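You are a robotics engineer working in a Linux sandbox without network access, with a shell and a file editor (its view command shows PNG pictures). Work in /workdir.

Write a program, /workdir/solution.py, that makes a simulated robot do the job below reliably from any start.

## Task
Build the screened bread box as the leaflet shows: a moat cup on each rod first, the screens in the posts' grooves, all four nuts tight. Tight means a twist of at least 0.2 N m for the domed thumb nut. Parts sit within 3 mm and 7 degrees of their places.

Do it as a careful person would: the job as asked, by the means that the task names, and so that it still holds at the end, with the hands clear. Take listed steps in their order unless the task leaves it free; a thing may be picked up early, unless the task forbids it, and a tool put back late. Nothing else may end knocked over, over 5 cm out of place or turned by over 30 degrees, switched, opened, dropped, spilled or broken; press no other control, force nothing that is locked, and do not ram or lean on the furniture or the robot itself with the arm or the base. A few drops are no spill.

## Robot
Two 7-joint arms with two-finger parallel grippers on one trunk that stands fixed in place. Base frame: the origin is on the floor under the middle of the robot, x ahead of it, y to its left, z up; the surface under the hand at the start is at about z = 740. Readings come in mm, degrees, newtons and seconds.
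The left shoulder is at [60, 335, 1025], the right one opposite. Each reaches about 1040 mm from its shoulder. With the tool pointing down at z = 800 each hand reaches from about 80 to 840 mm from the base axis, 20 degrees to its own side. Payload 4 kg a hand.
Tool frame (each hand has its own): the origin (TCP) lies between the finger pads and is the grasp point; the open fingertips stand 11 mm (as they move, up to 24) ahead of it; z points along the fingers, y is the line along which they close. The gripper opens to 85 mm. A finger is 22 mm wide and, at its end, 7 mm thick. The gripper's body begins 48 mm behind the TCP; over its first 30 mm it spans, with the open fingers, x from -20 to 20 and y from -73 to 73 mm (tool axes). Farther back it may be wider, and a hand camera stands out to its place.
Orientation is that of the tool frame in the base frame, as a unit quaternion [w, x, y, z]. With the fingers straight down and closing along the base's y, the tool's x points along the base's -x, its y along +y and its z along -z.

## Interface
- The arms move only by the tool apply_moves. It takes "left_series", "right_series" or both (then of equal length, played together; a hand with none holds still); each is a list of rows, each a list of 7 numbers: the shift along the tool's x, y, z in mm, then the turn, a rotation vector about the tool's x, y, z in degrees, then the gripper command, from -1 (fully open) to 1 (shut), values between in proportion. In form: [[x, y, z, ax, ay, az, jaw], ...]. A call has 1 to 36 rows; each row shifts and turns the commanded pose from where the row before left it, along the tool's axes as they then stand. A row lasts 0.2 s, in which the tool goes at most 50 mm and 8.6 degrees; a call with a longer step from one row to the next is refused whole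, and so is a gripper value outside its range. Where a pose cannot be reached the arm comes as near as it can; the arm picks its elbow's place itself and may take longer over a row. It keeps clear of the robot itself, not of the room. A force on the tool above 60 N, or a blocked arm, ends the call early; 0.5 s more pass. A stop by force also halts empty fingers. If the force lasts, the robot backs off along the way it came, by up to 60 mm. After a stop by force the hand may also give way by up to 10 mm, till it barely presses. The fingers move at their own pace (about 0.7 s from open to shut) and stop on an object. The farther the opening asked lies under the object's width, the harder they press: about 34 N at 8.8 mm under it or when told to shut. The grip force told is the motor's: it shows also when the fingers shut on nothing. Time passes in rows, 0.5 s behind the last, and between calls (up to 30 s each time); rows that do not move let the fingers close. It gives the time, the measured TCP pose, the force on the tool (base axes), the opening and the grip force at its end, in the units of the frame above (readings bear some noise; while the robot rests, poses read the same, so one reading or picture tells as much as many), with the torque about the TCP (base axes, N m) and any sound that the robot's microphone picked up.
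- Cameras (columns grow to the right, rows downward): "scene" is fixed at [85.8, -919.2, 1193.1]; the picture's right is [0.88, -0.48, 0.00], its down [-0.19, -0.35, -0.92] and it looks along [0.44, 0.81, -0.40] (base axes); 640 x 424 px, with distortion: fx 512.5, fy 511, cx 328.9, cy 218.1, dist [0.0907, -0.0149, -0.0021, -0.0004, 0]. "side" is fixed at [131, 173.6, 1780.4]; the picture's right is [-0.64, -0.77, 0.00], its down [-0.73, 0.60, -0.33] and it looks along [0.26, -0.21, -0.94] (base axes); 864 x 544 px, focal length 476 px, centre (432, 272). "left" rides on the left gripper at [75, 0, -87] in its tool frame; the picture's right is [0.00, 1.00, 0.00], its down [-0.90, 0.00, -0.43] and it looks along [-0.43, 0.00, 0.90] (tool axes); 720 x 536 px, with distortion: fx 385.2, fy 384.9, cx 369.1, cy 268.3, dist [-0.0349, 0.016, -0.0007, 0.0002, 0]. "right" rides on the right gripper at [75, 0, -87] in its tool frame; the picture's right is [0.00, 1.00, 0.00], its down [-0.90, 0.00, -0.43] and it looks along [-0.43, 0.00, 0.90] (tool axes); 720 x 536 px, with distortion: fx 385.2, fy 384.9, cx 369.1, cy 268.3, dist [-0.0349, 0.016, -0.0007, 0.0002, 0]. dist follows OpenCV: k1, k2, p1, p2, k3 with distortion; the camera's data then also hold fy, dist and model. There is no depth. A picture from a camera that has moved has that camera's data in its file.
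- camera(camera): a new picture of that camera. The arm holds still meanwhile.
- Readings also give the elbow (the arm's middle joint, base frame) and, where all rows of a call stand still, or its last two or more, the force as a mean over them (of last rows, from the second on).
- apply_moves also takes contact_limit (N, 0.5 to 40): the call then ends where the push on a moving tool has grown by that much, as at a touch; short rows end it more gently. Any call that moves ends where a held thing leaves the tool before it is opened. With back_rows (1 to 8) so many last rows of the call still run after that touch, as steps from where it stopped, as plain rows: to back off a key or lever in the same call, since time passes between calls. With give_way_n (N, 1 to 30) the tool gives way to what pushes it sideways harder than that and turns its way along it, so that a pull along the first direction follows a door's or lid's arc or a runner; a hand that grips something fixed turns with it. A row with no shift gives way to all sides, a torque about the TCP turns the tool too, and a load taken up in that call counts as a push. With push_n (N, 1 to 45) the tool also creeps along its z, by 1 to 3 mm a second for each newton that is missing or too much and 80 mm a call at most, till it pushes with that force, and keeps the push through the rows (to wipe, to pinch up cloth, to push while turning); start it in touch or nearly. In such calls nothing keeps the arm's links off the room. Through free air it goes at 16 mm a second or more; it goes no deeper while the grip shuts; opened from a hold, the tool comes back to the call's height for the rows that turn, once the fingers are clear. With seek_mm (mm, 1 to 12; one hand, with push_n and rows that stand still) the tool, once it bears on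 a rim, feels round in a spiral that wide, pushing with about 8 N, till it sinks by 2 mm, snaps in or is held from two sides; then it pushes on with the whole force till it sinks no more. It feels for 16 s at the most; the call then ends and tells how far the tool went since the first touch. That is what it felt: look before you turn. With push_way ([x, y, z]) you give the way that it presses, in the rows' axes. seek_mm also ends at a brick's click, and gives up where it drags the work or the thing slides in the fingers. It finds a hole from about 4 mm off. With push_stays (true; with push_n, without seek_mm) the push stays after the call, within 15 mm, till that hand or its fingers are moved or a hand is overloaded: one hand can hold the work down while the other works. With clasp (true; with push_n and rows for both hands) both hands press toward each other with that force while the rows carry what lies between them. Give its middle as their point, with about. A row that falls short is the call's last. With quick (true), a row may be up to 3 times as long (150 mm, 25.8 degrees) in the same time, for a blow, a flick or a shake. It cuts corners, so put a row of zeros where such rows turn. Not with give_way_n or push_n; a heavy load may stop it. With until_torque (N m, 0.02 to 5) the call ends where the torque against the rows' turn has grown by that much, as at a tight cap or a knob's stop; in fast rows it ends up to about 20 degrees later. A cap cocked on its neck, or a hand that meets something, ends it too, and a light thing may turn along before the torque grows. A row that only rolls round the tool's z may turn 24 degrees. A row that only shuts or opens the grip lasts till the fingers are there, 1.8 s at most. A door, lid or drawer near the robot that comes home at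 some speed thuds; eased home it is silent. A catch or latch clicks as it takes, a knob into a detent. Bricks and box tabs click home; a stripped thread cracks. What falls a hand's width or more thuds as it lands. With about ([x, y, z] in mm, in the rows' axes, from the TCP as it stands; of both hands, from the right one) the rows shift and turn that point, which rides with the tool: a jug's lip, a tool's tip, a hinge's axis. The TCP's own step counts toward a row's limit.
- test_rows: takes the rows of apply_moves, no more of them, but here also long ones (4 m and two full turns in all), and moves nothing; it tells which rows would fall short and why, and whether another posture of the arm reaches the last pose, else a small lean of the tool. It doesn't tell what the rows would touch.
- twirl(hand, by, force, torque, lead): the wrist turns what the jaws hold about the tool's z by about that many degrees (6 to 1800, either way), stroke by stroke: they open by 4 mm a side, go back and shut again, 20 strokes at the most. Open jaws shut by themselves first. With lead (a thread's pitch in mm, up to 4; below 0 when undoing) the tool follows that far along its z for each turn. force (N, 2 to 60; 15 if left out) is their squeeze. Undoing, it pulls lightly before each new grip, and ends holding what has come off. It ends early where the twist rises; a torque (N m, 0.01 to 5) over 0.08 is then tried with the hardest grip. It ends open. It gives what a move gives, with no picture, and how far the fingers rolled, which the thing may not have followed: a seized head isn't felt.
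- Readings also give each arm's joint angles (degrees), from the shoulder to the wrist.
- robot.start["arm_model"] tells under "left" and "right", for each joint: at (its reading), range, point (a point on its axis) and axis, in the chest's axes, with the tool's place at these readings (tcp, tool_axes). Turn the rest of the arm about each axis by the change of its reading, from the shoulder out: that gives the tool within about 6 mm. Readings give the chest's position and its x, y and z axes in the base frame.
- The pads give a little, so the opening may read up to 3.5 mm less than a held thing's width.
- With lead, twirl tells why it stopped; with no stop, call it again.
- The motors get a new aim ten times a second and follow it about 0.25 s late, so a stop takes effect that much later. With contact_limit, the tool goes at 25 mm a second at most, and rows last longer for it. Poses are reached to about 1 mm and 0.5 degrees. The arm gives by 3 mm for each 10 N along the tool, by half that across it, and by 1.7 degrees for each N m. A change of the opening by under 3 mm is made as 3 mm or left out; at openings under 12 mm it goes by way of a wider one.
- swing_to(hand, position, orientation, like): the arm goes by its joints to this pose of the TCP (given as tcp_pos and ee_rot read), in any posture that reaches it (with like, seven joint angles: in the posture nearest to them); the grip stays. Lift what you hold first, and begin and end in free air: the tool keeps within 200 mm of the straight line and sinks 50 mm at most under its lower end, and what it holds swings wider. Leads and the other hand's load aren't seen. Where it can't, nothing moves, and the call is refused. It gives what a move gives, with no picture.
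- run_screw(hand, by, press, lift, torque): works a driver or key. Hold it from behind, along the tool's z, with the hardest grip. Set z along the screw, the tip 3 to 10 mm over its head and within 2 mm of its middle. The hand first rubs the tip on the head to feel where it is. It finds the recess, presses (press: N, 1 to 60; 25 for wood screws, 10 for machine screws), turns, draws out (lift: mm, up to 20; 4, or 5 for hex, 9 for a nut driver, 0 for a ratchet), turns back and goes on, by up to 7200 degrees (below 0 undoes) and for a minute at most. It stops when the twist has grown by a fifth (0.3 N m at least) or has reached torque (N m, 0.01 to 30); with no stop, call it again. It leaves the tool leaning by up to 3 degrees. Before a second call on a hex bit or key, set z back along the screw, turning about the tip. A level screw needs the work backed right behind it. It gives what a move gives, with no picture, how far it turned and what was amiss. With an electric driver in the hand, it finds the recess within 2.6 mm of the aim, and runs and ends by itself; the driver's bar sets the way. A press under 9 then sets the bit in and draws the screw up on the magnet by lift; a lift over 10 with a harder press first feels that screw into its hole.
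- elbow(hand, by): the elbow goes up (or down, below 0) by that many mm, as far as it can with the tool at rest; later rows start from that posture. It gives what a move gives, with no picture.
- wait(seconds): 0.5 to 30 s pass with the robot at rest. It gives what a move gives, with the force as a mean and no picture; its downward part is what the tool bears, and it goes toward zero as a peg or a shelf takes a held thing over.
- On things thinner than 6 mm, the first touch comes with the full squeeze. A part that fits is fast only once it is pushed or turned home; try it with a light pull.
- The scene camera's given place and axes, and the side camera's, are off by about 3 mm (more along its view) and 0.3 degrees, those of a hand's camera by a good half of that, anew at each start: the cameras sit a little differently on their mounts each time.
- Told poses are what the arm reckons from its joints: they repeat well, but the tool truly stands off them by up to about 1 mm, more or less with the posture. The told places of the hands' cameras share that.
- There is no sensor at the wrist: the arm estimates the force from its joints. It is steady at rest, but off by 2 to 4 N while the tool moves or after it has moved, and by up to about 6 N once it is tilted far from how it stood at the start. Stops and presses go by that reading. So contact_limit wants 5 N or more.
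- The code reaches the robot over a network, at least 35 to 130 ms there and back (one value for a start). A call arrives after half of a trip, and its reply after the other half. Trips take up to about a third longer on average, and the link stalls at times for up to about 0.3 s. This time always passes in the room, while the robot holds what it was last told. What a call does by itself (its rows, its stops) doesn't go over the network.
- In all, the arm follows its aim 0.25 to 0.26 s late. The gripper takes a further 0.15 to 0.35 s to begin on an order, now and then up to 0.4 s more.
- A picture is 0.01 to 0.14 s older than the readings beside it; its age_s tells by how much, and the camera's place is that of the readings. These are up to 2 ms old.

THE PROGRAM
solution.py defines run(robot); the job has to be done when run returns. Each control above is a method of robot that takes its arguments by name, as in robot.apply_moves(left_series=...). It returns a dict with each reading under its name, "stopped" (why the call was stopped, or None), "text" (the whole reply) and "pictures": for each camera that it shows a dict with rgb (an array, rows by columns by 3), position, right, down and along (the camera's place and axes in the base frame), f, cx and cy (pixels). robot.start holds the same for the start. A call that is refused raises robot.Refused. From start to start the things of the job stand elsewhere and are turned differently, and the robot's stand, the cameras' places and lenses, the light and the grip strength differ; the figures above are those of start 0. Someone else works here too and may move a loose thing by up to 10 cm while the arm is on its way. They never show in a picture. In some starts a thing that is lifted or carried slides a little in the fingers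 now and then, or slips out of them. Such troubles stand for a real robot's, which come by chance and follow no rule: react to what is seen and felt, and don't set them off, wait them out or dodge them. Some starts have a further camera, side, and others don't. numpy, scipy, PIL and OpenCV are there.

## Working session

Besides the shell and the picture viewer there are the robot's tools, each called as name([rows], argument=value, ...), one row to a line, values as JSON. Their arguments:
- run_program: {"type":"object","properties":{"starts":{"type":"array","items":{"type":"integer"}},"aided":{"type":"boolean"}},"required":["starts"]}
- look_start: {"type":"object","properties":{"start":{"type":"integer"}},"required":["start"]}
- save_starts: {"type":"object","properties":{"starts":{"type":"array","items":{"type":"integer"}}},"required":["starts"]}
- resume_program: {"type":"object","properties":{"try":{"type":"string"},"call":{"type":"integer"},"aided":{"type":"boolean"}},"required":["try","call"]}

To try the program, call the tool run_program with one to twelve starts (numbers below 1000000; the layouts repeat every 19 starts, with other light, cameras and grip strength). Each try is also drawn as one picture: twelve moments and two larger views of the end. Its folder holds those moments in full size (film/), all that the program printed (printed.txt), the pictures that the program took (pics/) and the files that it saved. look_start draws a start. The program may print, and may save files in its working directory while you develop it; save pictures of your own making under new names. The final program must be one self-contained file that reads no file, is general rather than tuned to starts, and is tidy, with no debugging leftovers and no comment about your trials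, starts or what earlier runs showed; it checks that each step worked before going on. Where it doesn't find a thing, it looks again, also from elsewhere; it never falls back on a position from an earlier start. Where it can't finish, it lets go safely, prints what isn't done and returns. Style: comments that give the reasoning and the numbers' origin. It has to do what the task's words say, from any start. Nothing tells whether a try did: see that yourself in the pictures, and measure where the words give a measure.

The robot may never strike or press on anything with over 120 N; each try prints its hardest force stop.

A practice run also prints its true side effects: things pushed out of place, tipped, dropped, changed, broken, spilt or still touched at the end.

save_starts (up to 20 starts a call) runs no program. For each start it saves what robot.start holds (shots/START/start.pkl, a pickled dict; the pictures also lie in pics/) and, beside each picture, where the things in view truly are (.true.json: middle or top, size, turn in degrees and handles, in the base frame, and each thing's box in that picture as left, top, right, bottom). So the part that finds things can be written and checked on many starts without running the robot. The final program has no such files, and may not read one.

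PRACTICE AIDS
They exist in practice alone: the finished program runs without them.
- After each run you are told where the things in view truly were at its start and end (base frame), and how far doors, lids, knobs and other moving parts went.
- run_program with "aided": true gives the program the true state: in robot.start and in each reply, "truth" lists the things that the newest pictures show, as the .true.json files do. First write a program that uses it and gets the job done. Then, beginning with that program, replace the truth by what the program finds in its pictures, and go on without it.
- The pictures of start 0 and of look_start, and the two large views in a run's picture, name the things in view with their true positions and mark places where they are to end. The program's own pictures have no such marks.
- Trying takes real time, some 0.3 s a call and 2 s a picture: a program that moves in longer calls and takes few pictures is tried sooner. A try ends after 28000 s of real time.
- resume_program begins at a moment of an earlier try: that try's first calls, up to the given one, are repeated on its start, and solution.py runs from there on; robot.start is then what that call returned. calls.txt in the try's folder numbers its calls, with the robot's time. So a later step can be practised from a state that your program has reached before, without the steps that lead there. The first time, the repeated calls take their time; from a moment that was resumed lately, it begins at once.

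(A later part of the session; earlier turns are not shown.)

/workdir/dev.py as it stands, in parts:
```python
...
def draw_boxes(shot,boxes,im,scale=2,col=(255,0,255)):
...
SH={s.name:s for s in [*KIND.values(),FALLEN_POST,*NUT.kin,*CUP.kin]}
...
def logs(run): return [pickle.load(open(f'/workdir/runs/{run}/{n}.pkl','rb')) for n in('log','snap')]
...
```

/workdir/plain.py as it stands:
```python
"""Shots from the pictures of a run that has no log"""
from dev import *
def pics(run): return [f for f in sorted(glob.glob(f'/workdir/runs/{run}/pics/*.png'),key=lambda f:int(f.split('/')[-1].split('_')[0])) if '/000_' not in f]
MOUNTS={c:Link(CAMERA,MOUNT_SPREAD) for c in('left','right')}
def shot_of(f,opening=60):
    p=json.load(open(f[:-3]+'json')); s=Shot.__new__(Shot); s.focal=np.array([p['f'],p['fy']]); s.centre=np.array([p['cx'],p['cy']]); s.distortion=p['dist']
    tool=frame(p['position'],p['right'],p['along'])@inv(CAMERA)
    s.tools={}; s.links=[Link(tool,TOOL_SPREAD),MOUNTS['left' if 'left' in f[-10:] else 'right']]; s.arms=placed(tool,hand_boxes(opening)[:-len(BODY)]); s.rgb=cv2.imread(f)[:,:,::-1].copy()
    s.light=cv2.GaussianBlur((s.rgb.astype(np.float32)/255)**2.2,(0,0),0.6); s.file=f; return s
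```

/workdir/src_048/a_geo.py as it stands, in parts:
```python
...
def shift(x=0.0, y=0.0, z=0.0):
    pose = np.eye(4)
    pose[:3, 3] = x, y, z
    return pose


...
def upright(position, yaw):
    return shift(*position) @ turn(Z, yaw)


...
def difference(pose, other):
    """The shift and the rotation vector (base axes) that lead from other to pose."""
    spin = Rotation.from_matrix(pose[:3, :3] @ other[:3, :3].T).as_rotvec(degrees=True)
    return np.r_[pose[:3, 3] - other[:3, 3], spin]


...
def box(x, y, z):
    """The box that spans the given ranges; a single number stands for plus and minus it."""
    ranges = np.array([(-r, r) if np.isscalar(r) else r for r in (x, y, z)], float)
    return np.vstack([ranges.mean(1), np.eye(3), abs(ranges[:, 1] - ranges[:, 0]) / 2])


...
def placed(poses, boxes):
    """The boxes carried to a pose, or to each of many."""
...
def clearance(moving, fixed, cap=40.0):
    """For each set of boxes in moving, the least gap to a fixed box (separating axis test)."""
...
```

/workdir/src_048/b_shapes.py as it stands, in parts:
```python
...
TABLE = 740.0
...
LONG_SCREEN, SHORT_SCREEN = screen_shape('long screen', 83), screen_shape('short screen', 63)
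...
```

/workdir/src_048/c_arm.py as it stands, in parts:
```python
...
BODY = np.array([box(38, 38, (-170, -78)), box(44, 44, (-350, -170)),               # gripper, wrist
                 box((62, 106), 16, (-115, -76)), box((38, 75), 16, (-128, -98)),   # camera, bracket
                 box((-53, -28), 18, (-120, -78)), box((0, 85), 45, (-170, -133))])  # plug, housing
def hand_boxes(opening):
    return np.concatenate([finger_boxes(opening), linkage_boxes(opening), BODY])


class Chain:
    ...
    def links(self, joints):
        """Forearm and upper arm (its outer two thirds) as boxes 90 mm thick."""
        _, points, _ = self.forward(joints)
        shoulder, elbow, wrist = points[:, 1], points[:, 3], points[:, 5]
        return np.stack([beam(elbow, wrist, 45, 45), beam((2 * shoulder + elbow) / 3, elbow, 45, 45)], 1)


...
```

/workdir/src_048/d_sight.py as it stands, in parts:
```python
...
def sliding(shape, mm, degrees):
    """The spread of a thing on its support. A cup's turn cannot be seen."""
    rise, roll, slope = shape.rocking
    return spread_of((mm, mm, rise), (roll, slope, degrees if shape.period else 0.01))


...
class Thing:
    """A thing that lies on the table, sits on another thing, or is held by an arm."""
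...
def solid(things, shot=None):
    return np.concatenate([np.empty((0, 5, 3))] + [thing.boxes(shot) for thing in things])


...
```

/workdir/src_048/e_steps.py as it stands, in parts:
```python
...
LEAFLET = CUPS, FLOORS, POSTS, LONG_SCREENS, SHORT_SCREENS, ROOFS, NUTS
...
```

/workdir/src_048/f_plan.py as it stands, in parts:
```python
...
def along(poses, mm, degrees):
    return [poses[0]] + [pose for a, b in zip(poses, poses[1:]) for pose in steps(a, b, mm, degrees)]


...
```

View /workdir/v1.png

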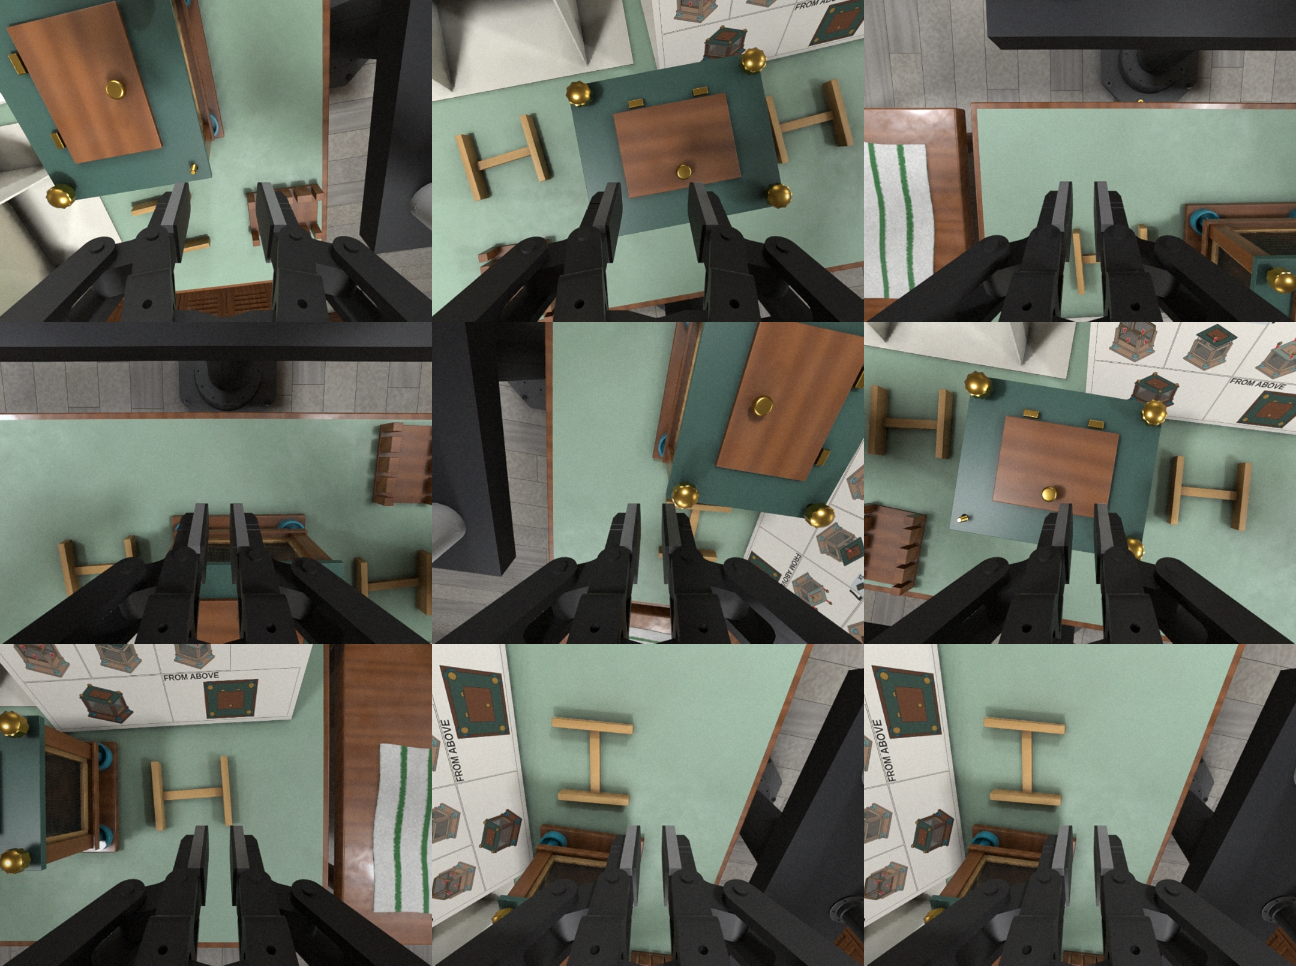

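```bash
cd /workdir; cat > t.py <<'E'
from plain import *
F={int(f.split('/')[-1].split('_')[0]):f for f in pics('048_start92')}
rack=placed(upright((437.5,208.5,740),-103),[box(57,71,(0,45))]); T=[Thing(s,upright((x,y,746),-103),sliding(s,3,2)) for s,x,y in((LONG_SCREEN,487,197),(LONG_SCREEN,454,205),(SHORT_SCREEN,421,212),(SHORT_SCREEN,388,220))]
ob=np.concatenate([rack,solid(T)])
for n,f in F.items():
    if 200<n<296:
        s=shot_of(f); t=s.links[0].pose; print(n,f.split('_')[-1][0],t[:3,3].round(),'z',t[:3,2].round(2),'x',t[:3,0].round(1),'gap',clearance(placed([t],hand_boxes(30)),ob,200)[0].round())
ims=[]
for n in (229,236,248,263,268,278,277,289,295):
    s=shot_of(F[n]); im=draw_boxes(s,solid(T),s.rgb[:,:,::-1].copy(),1); cv2.putText(im,str(n),(10,40),0,1.3,(255,255,255),3); ims.append(cv2.resize(im,None,fx=.6,fy=.6))
cv2.imwrite('v1.png',np.vstack([np.hstack(ims[i:i+3]) for i in (0,3,6)]))
E
python t.py; ls runs/048_start92/film | tr '\n' ' '
```

```text
202 l [643. 297. 862.] z [-0.08 -0.86 -0.5 ] x [ 1.  -0.1  0. ] gap 107
214 l [642. 268. 960.] z [-0.09 -1.    0.  ] x [ 1.  -0.1  0. ] gap 106
218 r [ 600. -168. 1216.] z [ 0.  1. -0.] x [ 1. -0.  0.] gap 200
220 l [ 598.  108. 1147.] z [ 0. -1.  0.] x [ 1.  0. -0.] gap 200
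221 r [ 600. -167. 1146.] z [ 0.  1. -0.] x [ 1. -0.  0.] gap 200
229 r [ 606. -115. 1137.] z [-0.04  1.    0.04] x [1. 0. 0.] gap 200
233 l [ 654.  104. 1217.] z [ 0.71 -0.71  0.  ] x [0.7 0.7 0. ] gap 200
235 l [ 655.  103. 1147.] z [ 0.71 -0.71  0.  ] x [0.7 0.7 0. ] gap 200
236 r [ 684.  -77. 1146.] z [ 0.7   0.71 -0.01] x [ 0.7 -0.7  0. ] gap 200
244 l [ 697.   59. 1147.] z [ 0.71 -0.71 -0.  ] x [0.7 0.7 0. ] gap 200
247 l [595. -13. 959.] z [ 0.05 -1.   -0.  ] x [ 1.  0. -0.] gap 66
248 r [ 440.  -99. 1081.] z [ 0.49 -0.   -0.87] x [-0.9  0.  -0.5] gap 200
251 l [593. -13. 933.] z [ 0.18 -0.98 -0.02] x [1.  0.2 0. ] gap 42
252 r [ 440.  -99. 1081.] z [ 0.49 -0.   -0.87] x [-0.9  0.  -0.5] gap 200
254 l [592. -13. 909.] z [ 0.18 -0.98 -0.01] x [1.  0.2 0. ] gap 17
255 r [ 439.  -99. 1081.] z [ 0.49 -0.   -0.87] x [-0.9  0.  -0.5] gap 200
258 l [593. -13. 909.] z [ 0.18 -0.98 -0.03] x [1.  0.2 0. ] gap 21
259 r [ 440.  -99. 1081.] z [ 0.49 -0.   -0.87] x [-0.9  0.  -0.5] gap 200
262 l [604.  -9. 871.] z [ 0.19 -0.98 -0.04] x [1.  0.2 0.1] gap -4
263 r [ 439.  -99. 1081.] z [ 0.49 -0.   -0.87] x [-0.9  0.  -0.5] gap 200
267 l [605.  -8. 832.] z [ 0.2  -0.98 -0.05] x [1.  0.2 0. ] gap -7
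268 r [ 440.  -99. 1081.] z [ 0.49 -0.   -0.87] x [-0.9  0.  -0.5] gap 200
277 l [606.  44. 976.] z [-0.01 -0.87 -0.49] x [ 1. -0. -0.] gap 118
278 r [ 439.  -99. 1081.] z [ 0.49 -0.   -0.87] x [-0.9  0.  -0.5] gap 200
283 r [ 439. -230.  891.] z [ 0.04  0.26 -0.97] x [-0.1 -1.  -0.3] gap 200
289 r [ 439. -229. 1041.] z [ 0.03  0.26 -0.97] x [-0.1 -1.  -0.3] gap 200
292 r [ 518. -163. 1041.] z [ 0.26 -0.   -0.97] x [-1.   0.  -0.3] gap 200
293 l [ 564.    1. 1047.] z [-0.2  -0.73 -0.65] x [ 0.2  0.6 -0.8] gap 166
295 r [ 520. -162. 1012.] z [ 0.26 -0.   -0.97] x [-1.   0.  -0.3] gap 200
00_0s.png 01_49s.png 02_120s.png 03_184s.png 04_261s.png 05_364s.png 06_461s.png 07_638s.png 08_913s.png 09_1172s.png 10_1430s.png 11_1599s.png 
```

View /workdir/v1.png

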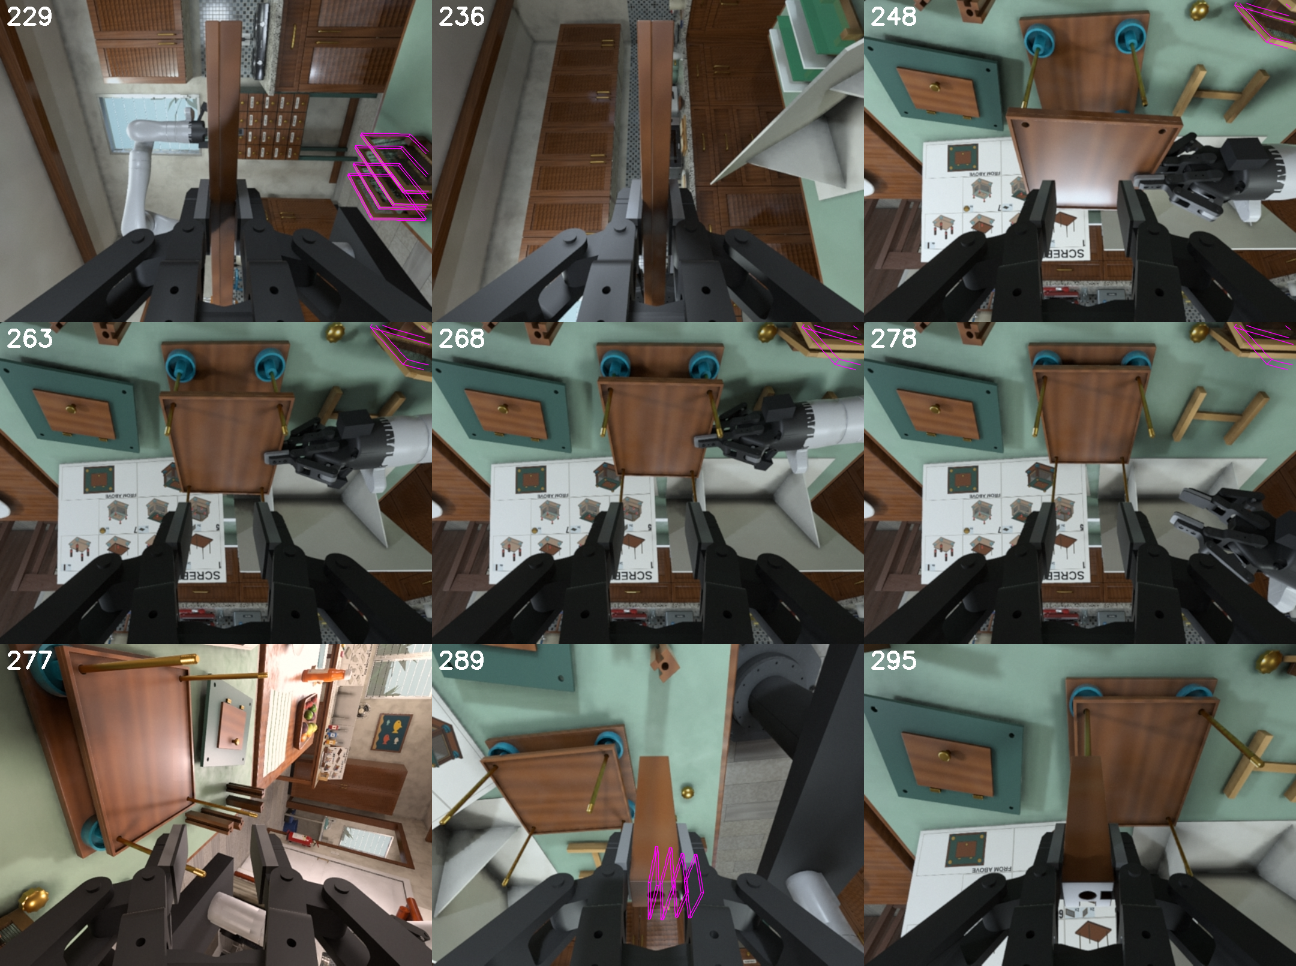

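```bash
cd /workdir; cat > roomstat.py <<'E'
from dev import *
import re
rows=[]
for d in sorted(glob.glob('runs/03[03]_*')+glob.glob('runs/047_*')):
    run=d[5:]; L,S=logs(run); calls={int(l.split()[0]) for l in open(d+'/notes.txt') if ' line miss' in l}
    for s in S:
        if s['tag']!='measure' or s['call'] not in calls or s['part'] is None: continue
        n,p,c=s['things'][s['part']]
        if c not in('left','right'): continue
        step=[x for x in LEAFLET if x.shape.name==n][0]; tool=s['tools'][c=='right']
        ob=np.concatenate([*s['fixtures'].values()]+[placed(q,SH[m].boxes) for k,(m,q,_) in enumerate(s['things']) if k!=s['part']])
        drop=p[2,3]-(TABLE+step.seats[0][2,3]+step.short)
        P=along([tool,shift(z=-drop)@tool],10,8)
        g=clearance(placed(P,BODY),ob,60).min()
        e=s['expected'][s['part']] if 'expected' in s else None
        tn=difference(p,tool@e) if e is not None else np.zeros(6)
        rows.append((n,run[:3]+'_'+run[9:],s['call'],round(g),round(tn[5],1),round(np.linalg.norm(tn[3:]),1)))
for n in dict.fromkeys(r[0] for r in rows):
    R=[r for r in rows if r[0]==n]; print(n,len(R),'least gaps',[(r[1],r[3]) for r in sorted(R,key=lambda r:r[3])[:5]],'turns',[(r[1],float(r[5]),r[3]) for r in sorted(R,key=lambda r:-r[5])[:5]])
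E
python roomstat.py
```

```text
cup 160 least gaps [('030_47', 2), ('033_71', 3), ('033_66', 4), ('047_85', 4), ('033_70', 6)] turns [('033_71', 3.2, 3), ('030_39', 2.0, 7), ('030_46', 1.7, 9), ('047_77', 1.1, 11), ('047_76', 0.9, 12)]
floor board 87 least gaps [('030_47', 3), ('030_53', 3), ('030_53', 3), ('033_71', 3), ('030_53', 4)] turns [('047_86', 3.9, 21), ('047_86', 3.9, 20), ('033_74', 3.7, 34), ('033_74', 3.7, 36), ('033_74', 3.7, 35)]
post 168 least gaps [('033_73', 8), ('030_46', 12), ('047_78', 12), ('030_55', 13), ('033_74', 13)] turns [('033_70', 14.0, 20), ('033_70', 13.7, 19), ('033_64', 4.2, 50), ('030_38', 3.6, 51), ('047_79', 2.0, 16)]
long screen 140 least gaps [('030_43', 9), ('030_43', 9), ('033_62', 9), ('030_41', 10), ('030_55', 10)] turns [('030_47', 28.9, 31), ('030_47', 19.6, 45), ('030_47', 7.3, 52), ('047_78', 4.0, 49), ('047_78', 4.0, 50)]
short screen 130 least gaps [('033_64', 7), ('033_64', 7), ('047_80', 7), ('047_86', 7), ('033_67', 8)] turns [('033_75', 6.2, 48), ('033_75', 6.1, 48), ('030_41', 4.6, 26), ('030_41', 4.6, 27), ('033_61', 3.6, 12)]
roof 57 least gaps [('030_52', 13), ('030_52', 14), ('033_71', 25), ('030_55', 33), ('030_55', 33)] turns [('030_52', 2.5, 13), ('030_52', 2.4, 14), ('033_75', 2.1, 60), ('033_75', 2.1, 60), ('033_74', 2.0, 60)]
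nut 460 least gaps [('047_83', 22), ('033_61', 26), ('033_61', 27), ('033_61', 27), ('033_64', 27)] turns [('033_61', 17.9, 33), ('033_61', 14.7, 37), ('033_61', 14.7, 32), ('033_61', 14.1, 41), ('033_61', 14.1, 28)]
```

```bash
cd /workdir; md5sum solution.py final_048.txt; wc -l src/*.py; ls
```

```text
105f83fc6a6104aeaafef1269313c161  solution.py
105f83fc6a6104aeaafef1269313c161  final_048.txt
   162 src/a_geo.py
   166 src/b_shapes.py
   248 src/c_arm.py
   458 src/d_sight.py
   178 src/e_steps.py
   243 src/f_plan.py
   816 src/g_job.py
  2271 total
base.py
brief.sh
calib.py
calls.py
cand.py
closeset.pkl
closeset.py
colchk.py
crop.py
cups.py
dev.py
drift.py
e1.py
e2.py
e3.py
e4.py
e5.py
e6.py
ed.py
exp
fallen.py
final_048.txt
finalize.py
fits.pkl
footchk.py
kin_test.py
kinchk.py
layouts.png
lib_dev.py
lie.py
lie2.py
lie3.py
lie4.py
lie_cup.pkl
lie_nut.pkl
lint.py
maps.py
misses.py
mk.sh
mkres.py
mock.py
mont.py
nb.sh
nutcrop.py
nutdbg.py
nutdbg2.py
nutdbg3.py
nutfit.py
nuts.pkl
nuts.py
nuttilt.py
o1.txt
o2.txt
par.sh
pics
plain.py
plinthtrack.py
postchk.py
postcrop.py
postmock.py
postyaw.py
rec.py
redo.py
regress.py
regsum.py
resurvey.py
roomstat.py
runs
scrtest.py
shots
show.py
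slides.py
slipstat.py
solution.py
spots.pkl
spots.py
src
src_025
src_027
src_029
src_030
src_033
src_047
src_048
start0
stats1.py
stiff.py
stn.py
strokes.py
strokes2.py
sv.txt
svy.py
swingchk.py
t.py
t2.py
tbl.py
tipmock.py
track.py
track2.py
truths.txt
v1.png
v2.png
w1.pkl
w2.pkl
w3.pkl
weak.py
why.py
why2.py
worlds.py
worlds1.pkl
worlds2.pkl
xkin.py
xstart.py
```

```bash
cd /workdir; cat src/e_steps.py
```

```text
# ------------------------------------------------------------------ the leaflet's steps

OVER_RODS = TABLE + ROD_TIP + 32     # parts are carried this high, so that they may slide in the fingers
HIGH = TABLE + ROD_TIP + 55          # from this TCP height on, the fingers pass well over the rods


class Grip:
    """A way to hold a part. take and leave are lists of (tool pose in the part's frame, opening):
    take leads from the pose for the close look to the shut fingers, and leave frees them from
    the part on its seat. The part is carried in the pose hold, and it is width thick there.
    A grip that presses goes on till the fingertips touch, before it shuts."""

    def __init__(self, hold, width, take, leave, cost=0.0, presses=False):
        self.hold, self.width, self.take, self.leave, self.cost = hold, width, take, leave, cost
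        self.opening, self.presses = take[0][1], presses


def pinch(hold, width, opening, rise, cost=0.0, up_later=Z):
    """A grip from above: straight down onto the part, and straight up off it."""
    return Grip(hold, width, [(shift(z=rise) @ hold, opening), (hold, opening), (hold, SHUT)],
                [(hold, opening), (shift(*rise * up_later) @ hold, opening)], cost)


def at_edge(edge, side, skew, height, tilt, gap, depth):
    """A tool pose for a board's edge, with one finger over it and one under it. The lower pad
    passes the edge at height, slopes down by tilt and reaches depth beyond the edge, at an angle
    of skew. edge is a frame on the lower edge whose x points into the board."""
    pad = edge @ shift(z=height) @ turn(Y, tilt) @ turn(Z, skew)
    return pad @ frame((depth - abs(skew) / 8 - fingertip(gap), 0, gap / 2), side * Y, X)


def board_grips(shape, thickness, leave, halves=(105, 85), lying=np.eye(4),
                places=((0, 0), (33, 0), (-33, 0), (30, -15), (-30, 15))):
    """A board lies on a riser only 22 mm high, and the hand is 146 mm across its fingers. So the
    hand comes in sloping by 30 degrees, and levels out as it raises the edge and shuts.
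    The rows are height, tilt, opening and depth. Grips off the middle are for more reach."""
    take = [(60, 30, 36, -25), (-2, 30, 36, -15), (-2, 30, 36, 20), (12, 25, thickness + 19, 26),
            (24, 19, thickness + 13, 26), (35, 12, thickness + 7, 26), (35, 12, SHUT, 26), (70, 0, SHUT, 26)]
    grips = []
    for bearing, side, (aside, skew) in itertools.product(range(0, shape.period, 90), (1, -1), places):
        at = functools.partial(at_edge, lying @ turn(Z, bearing) @ shift(-halves[bearing // 90 % 2], aside), side, skew)
        routes = [[(at(height, tilt * (1 + abs(skew) / 200), max(opening, thickness), depth), opening)
                   for height, tilt, opening, depth in rows] for rows in (take, leave)]
        grips.append(Grip(at(0, 0, thickness, 22), thickness, *routes, abs(aside) / 4))
    return grips


class Step:
    """Parts of one shape: the height they wait at, their seats on the plinth, the height over
    the table where they meet the rods or grooves, how far short of the seat they are let go,
    and from how steeply above the free hand may watch that."""

    def __init__(self, shape, foot, seats, grips, entry=ROD_TIP, short=0.0, elevations=(25, 40, 55)):
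        self.shape, self.foot, self.seats, self.grips = shape, TABLE + foot, seats, grips
        self.entry, self.short, self.elevations = entry - seats[0][2, 3], short, elevations


def on_rods(height, yaws=(0, 0, 0, 0)):
    return [upright((*rod, height), yaw) for rod, yaw in zip(RODS, yaws)]


# The stack over the table: plinth 16, cup 32, floor 8, post 105, roof 8.
CUP_SEAT, FLOOR_SEAT, POST_SEAT, ROOF_SEAT, NUT_SEAT = np.cumsum([PLINTH_TOP, 32, 8, 105, 8])

# A rod comes up through the cup by 133 mm, so the hand leans out of its way and takes the hub
# with the corner of its fingertips.
CUPS = Step(CUP, 0, on_rods(CUP_SEAT), [pinch(shift(z=19) @ downward(0, 39) @ shift(-11, 0, -24), 16, 30, 45)])
# Level, the hand would reach the table before the floor board its seat: it slopes and opens, and
# the board sinks down the rods on the lower finger.
FLOOR_GRIPS = board_grips(FLOOR, 12.7, [(34, 0, 20, 22), (22, 11, 20, 22), (13, 17, 26, 22), (5, 23, 31, 22),
                                        (-4, 29, 36, 22), (-4, 29, 36, -20), (60, 29, 36, -50)])
FLOORS = Step(FLOOR, 22, [shift(z=FLOOR_SEAT)], FLOOR_GRIPS, short=38, elevations=(45, 55))
# A post is taken so deep that the tip of its rod ends 11 mm short of the gripper's body.
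POSTS = Step(POST, 0, on_rods(POST_SEAT, (180, 90, 0, -90)),
             [pinch(shift(z=88) @ downward(yaw, lean), 22, 36, 64, abs(lean) / 10)
              for yaw in (0, 90, 180, 270) for lean in (0, 15, 30, -15)])
# With two screens in it, a post is free only at its corners. The fingers then close across one
# diagonal, and reach only 5 mm inward of it, which keeps them 4 mm clear of the screens.
CORNER_GRIPS = [pinch(turn(Z, 45) @ shift(5 - max(lean, 0) / 5.5, 0, 104) @ downward(0, lean) @ shift(11, 0, -12)
                      @ turn(Z, roll), 31, 42, 50, abs(lean) / 8)
                for roll in (0, 180) for lean in (0, 15, -15, 30, -30, -45)]
# A hand that leans steeply takes a screen higher and beyond its middle, so as to clear the next
# screen in the rack and then the nearer rod.
SCREEN_GRIPS = [pinch(shift(beyond, 0, height) @ downward(0, lean), 6, 20, 50, abs(lean) / 6)
                for lean, beyond, height in ((0, 0, 104), (20, 0, 104), (-20, 0, 104), (-45, -15, 112.5))]
LONG_SCREENS = Step(LONG_SCREEN, 6, [shift(0, y, POST_SEAT) for y in (70, -70)], SCREEN_GRIPS, ROOF_SEAT)
SHORT_SCREENS = Step(SHORT_SCREEN, 6, [upright((x, 0, POST_SEAT), 90) for x in (90, -90)], SCREEN_GRIPS, ROOF_SEAT)
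# The lower finger is in the way for the roof's last 12 mm; it slides down the rods by itself.
ROOF_GRIPS = board_grips(ROOF, 8, [(9, 0, 16, 22), (9, 0, 16, -25), (70, 0, 16, -35)])
ROOFS = Step(ROOF, 22, [shift(z=ROOF_SEAT)], ROOF_GRIPS, short=12, elevations=(45, 55))
# Shut fingertips press on the roof beside its hatch, within the four rods.
PRESSING = [pinch(shift(x, y, 8) @ downward(yaw, lean) @ shift(z=-fingertip(SHUT)), SHUT, SHUT, 60, abs(lean) / 8)
            for x, y, yaws in ((82, 0, (90, 270)), (-82, 0, (90, 270)), (0, -66, (0, 180)))
            for yaw in yaws for lean in (0, 20, -20)]
# A nut slides onto its rod till it is 6 mm over the roof. The pads meet it 9 mm from their ends.
NUTS = Step(NUT, 0, on_rods(NUT_SEAT),
            [pinch(shift(z=11 + abs(lean) / 9) @ downward(0, lean) @ shift(z=-15), 26, 38, 50, abs(lean) / 8)
             for lean in (0, 15, -15, 30, -30)], short=6)
LEAFLET = CUPS, FLOORS, POSTS, LONG_SCREENS, SHORT_SCREENS, ROOFS, NUTS
BOARDS, SCREENS = (FLOORS, ROOFS), (LONG_SCREENS, SHORT_SCREENS)


def lying_grip(along, yaw, lean, up_later=Z, width=22):
    """A grip on a fallen part, with the lowest corner of the fingers 3 mm over the table."""
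    hold = shift(along, 0, 3 + 11 * abs(np.sin(np.radians(lean)))) @ downward(yaw, lean) @ shift(z=-24)
    return pinch(hold, width, width + 10, 55, abs(along + 30) / 10, up_later)


def frame_grips(shape):
    """A screen that lies flat is wider than the fingers open, so they pinch one bar of its frame
    from above. The mesh lies less than 2 mm under the frame's face: the inner fingertip is set
    down on it, and catches the bar only while the hand leans outward by 8 degrees."""
    side = shape.patch[1] - BAR / 2
    places = [(x, BAR / 2, -Z) for x in (0, 35, -35)] + [(s * side, z, s * X) for s in (1, -1) for z in (22, 52)]
    grips = []
    for (x, z, outward), roll in itertools.product(places, (1, -1)):
        hold = frame((x, 0, z), roll * np.cross(Y, outward), -Y - np.tan(np.radians(8)) * outward) @ shift(z=-24.2)
        near, above = hold @ shift(z=-5), hold @ shift(z=-60)
        grips.append(Grip(hold, 11.5, [(above, 17), (near, 17), (near, SHUT)], [], 30, presses=True))
    return grips


# Far better, a fallen screen that has an edge off the table is taken there, like a board.
FALLEN_GRIPS = {step: board_grips(step.shape, 6, [], (step.shape.patch[1], 52), frame((0, -3, 52), X, Y),
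                                  list(itertools.product((0, 20, -20, 40, -40), (0, 20, -20, 40, -40))))
                + frame_grips(step.shape) for step in SCREENS}

# A way to set a part down on a free spot of the table: the grips, the part's pose on that spot
# as it is let go, and the shape that it then has.
Aside = collections.namedtuple('Aside', 'grips rest shape')


def righting(shape, tilt, angles):
    """Sets down a tipped cup or nut, leant back to tilt. The fingers close across its widest rim
    and come from the side of its top by one of the angles. They reach as far past the rim's
    middle as leaves their low corner 1.5 mm over the table, both in taking and in setting down."""
    height, width = (9.3, 26) if shape.whole is NUT else (8.2, 45.5)
    rest, middle = shift(z=2) @ shape.whole.leaning(tilt) @ inv(shape.stance), moved(shape.stance, height * Z)
    heights, grips = np.array([middle[2], moved(rest, middle)[2]]) - 1.5, []
    for angle in angles:
        leans = np.radians([angle, angle - tilt_of(shape.stance) + tilt])
        sines, cosines = np.sin(leans), np.cos(leans)
        depths = {aside: min(9, *(heights - 11 * abs(sines) + aside * sines) / cosines)
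                  for aside in (0, 1, -1, 2, -2, 3, -3, 4, -4)}
        aside, depth = max(depths.items(), key=lambda entry: entry[1])
        hold = shift(*middle) @ downward(180, angle) @ shift(-aside, 0, depth - fingertip(width))
        grips += [pinch(hold @ turn(Z, roll), width, width + 12, 50, 9 - depth, rest[2, :3]) for roll in (0, 180)]
    return Aside(grips, rest, min(shape.kin, key=lambda other: abs(tilt_of(other.stance) - tilt)))


def lengthwise(shape, width):
    """Moves a tipped nut as it lies, by its foot and its dome. That may fit in beside the box."""
    return Aside([lying_grip(0, yaw, lean, Z, width) for yaw in (90, 270) for lean in (0, 20, -20, 35, -35)],
                 np.eye(4), shape)


# A hand near the table can lean by about a quarter turn in all, so a part may be righted in
# stages; the last 15 degrees (a cup's last 40) it rocks back by itself. Where no hand has room
# for that, the part is first laid down in the open.
SET_ASIDE = {
    CUP: [Aside([pinch(shift(z=19 + abs(lean) / 6) @ downward(0, lean) @ shift(z=-24), 16, 30, 45, abs(lean) / 10)
                 for lean in (0, 20, -20, -35)], np.eye(4), CUP)],
    CUP_ON_SIDE: [righting(CUP_ON_SIDE, 15, (37, 25, 50)), righting(CUP_ON_SIDE, 40, (0, 20, -10))],
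    CUP_ON_HEAD: [righting(CUP_ON_HEAD, 40, (40, 55)), righting(CUP_ON_HEAD, 90, (0, 20, -15))],
    NUT: [Aside(NUTS.grips, np.eye(4), NUT)],
    NUT_ON_EDGE: [righting(NUT_ON_EDGE, 15, (18, 0, 35, -15)), righting(NUT_ON_EDGE, 52, (0, 30, -30)),
                  lengthwise(NUT_ON_EDGE, 24)],
    NUT_ON_SIDE: [righting(NUT_ON_SIDE, 15, (37, 25, 50)), righting(NUT_ON_SIDE, 52, (18, 0, -15)),
                  righting(NUT_ON_SIDE, 90, (0, 30, -30)), lengthwise(NUT_ON_SIDE, 20)],
    NUT_ON_HEAD: [righting(NUT_ON_HEAD, 90, (30, 38, 52)), righting(NUT_ON_HEAD, 180, (0, 25, -25))],
    POST: [Aside(POSTS.grips, np.eye(4), POST)],
    FALLEN_POST: [Aside([lying_grip(along, *way, -X) for along in (-36, -12, 12)
                         for way in ((180, -45), (180, -30), (180, -60), (0, 20), (0, 35))],
                        shift(-11, 0, 52.5) @ turn(Y, 90), POST),
                  Aside([lying_grip(along, yaw, lean) for along in (-42, -20, 0, 20, 42) for yaw in (0, 180)
                         for lean in (0, 25, -25)], np.eye(4), FALLEN_POST)]}
```

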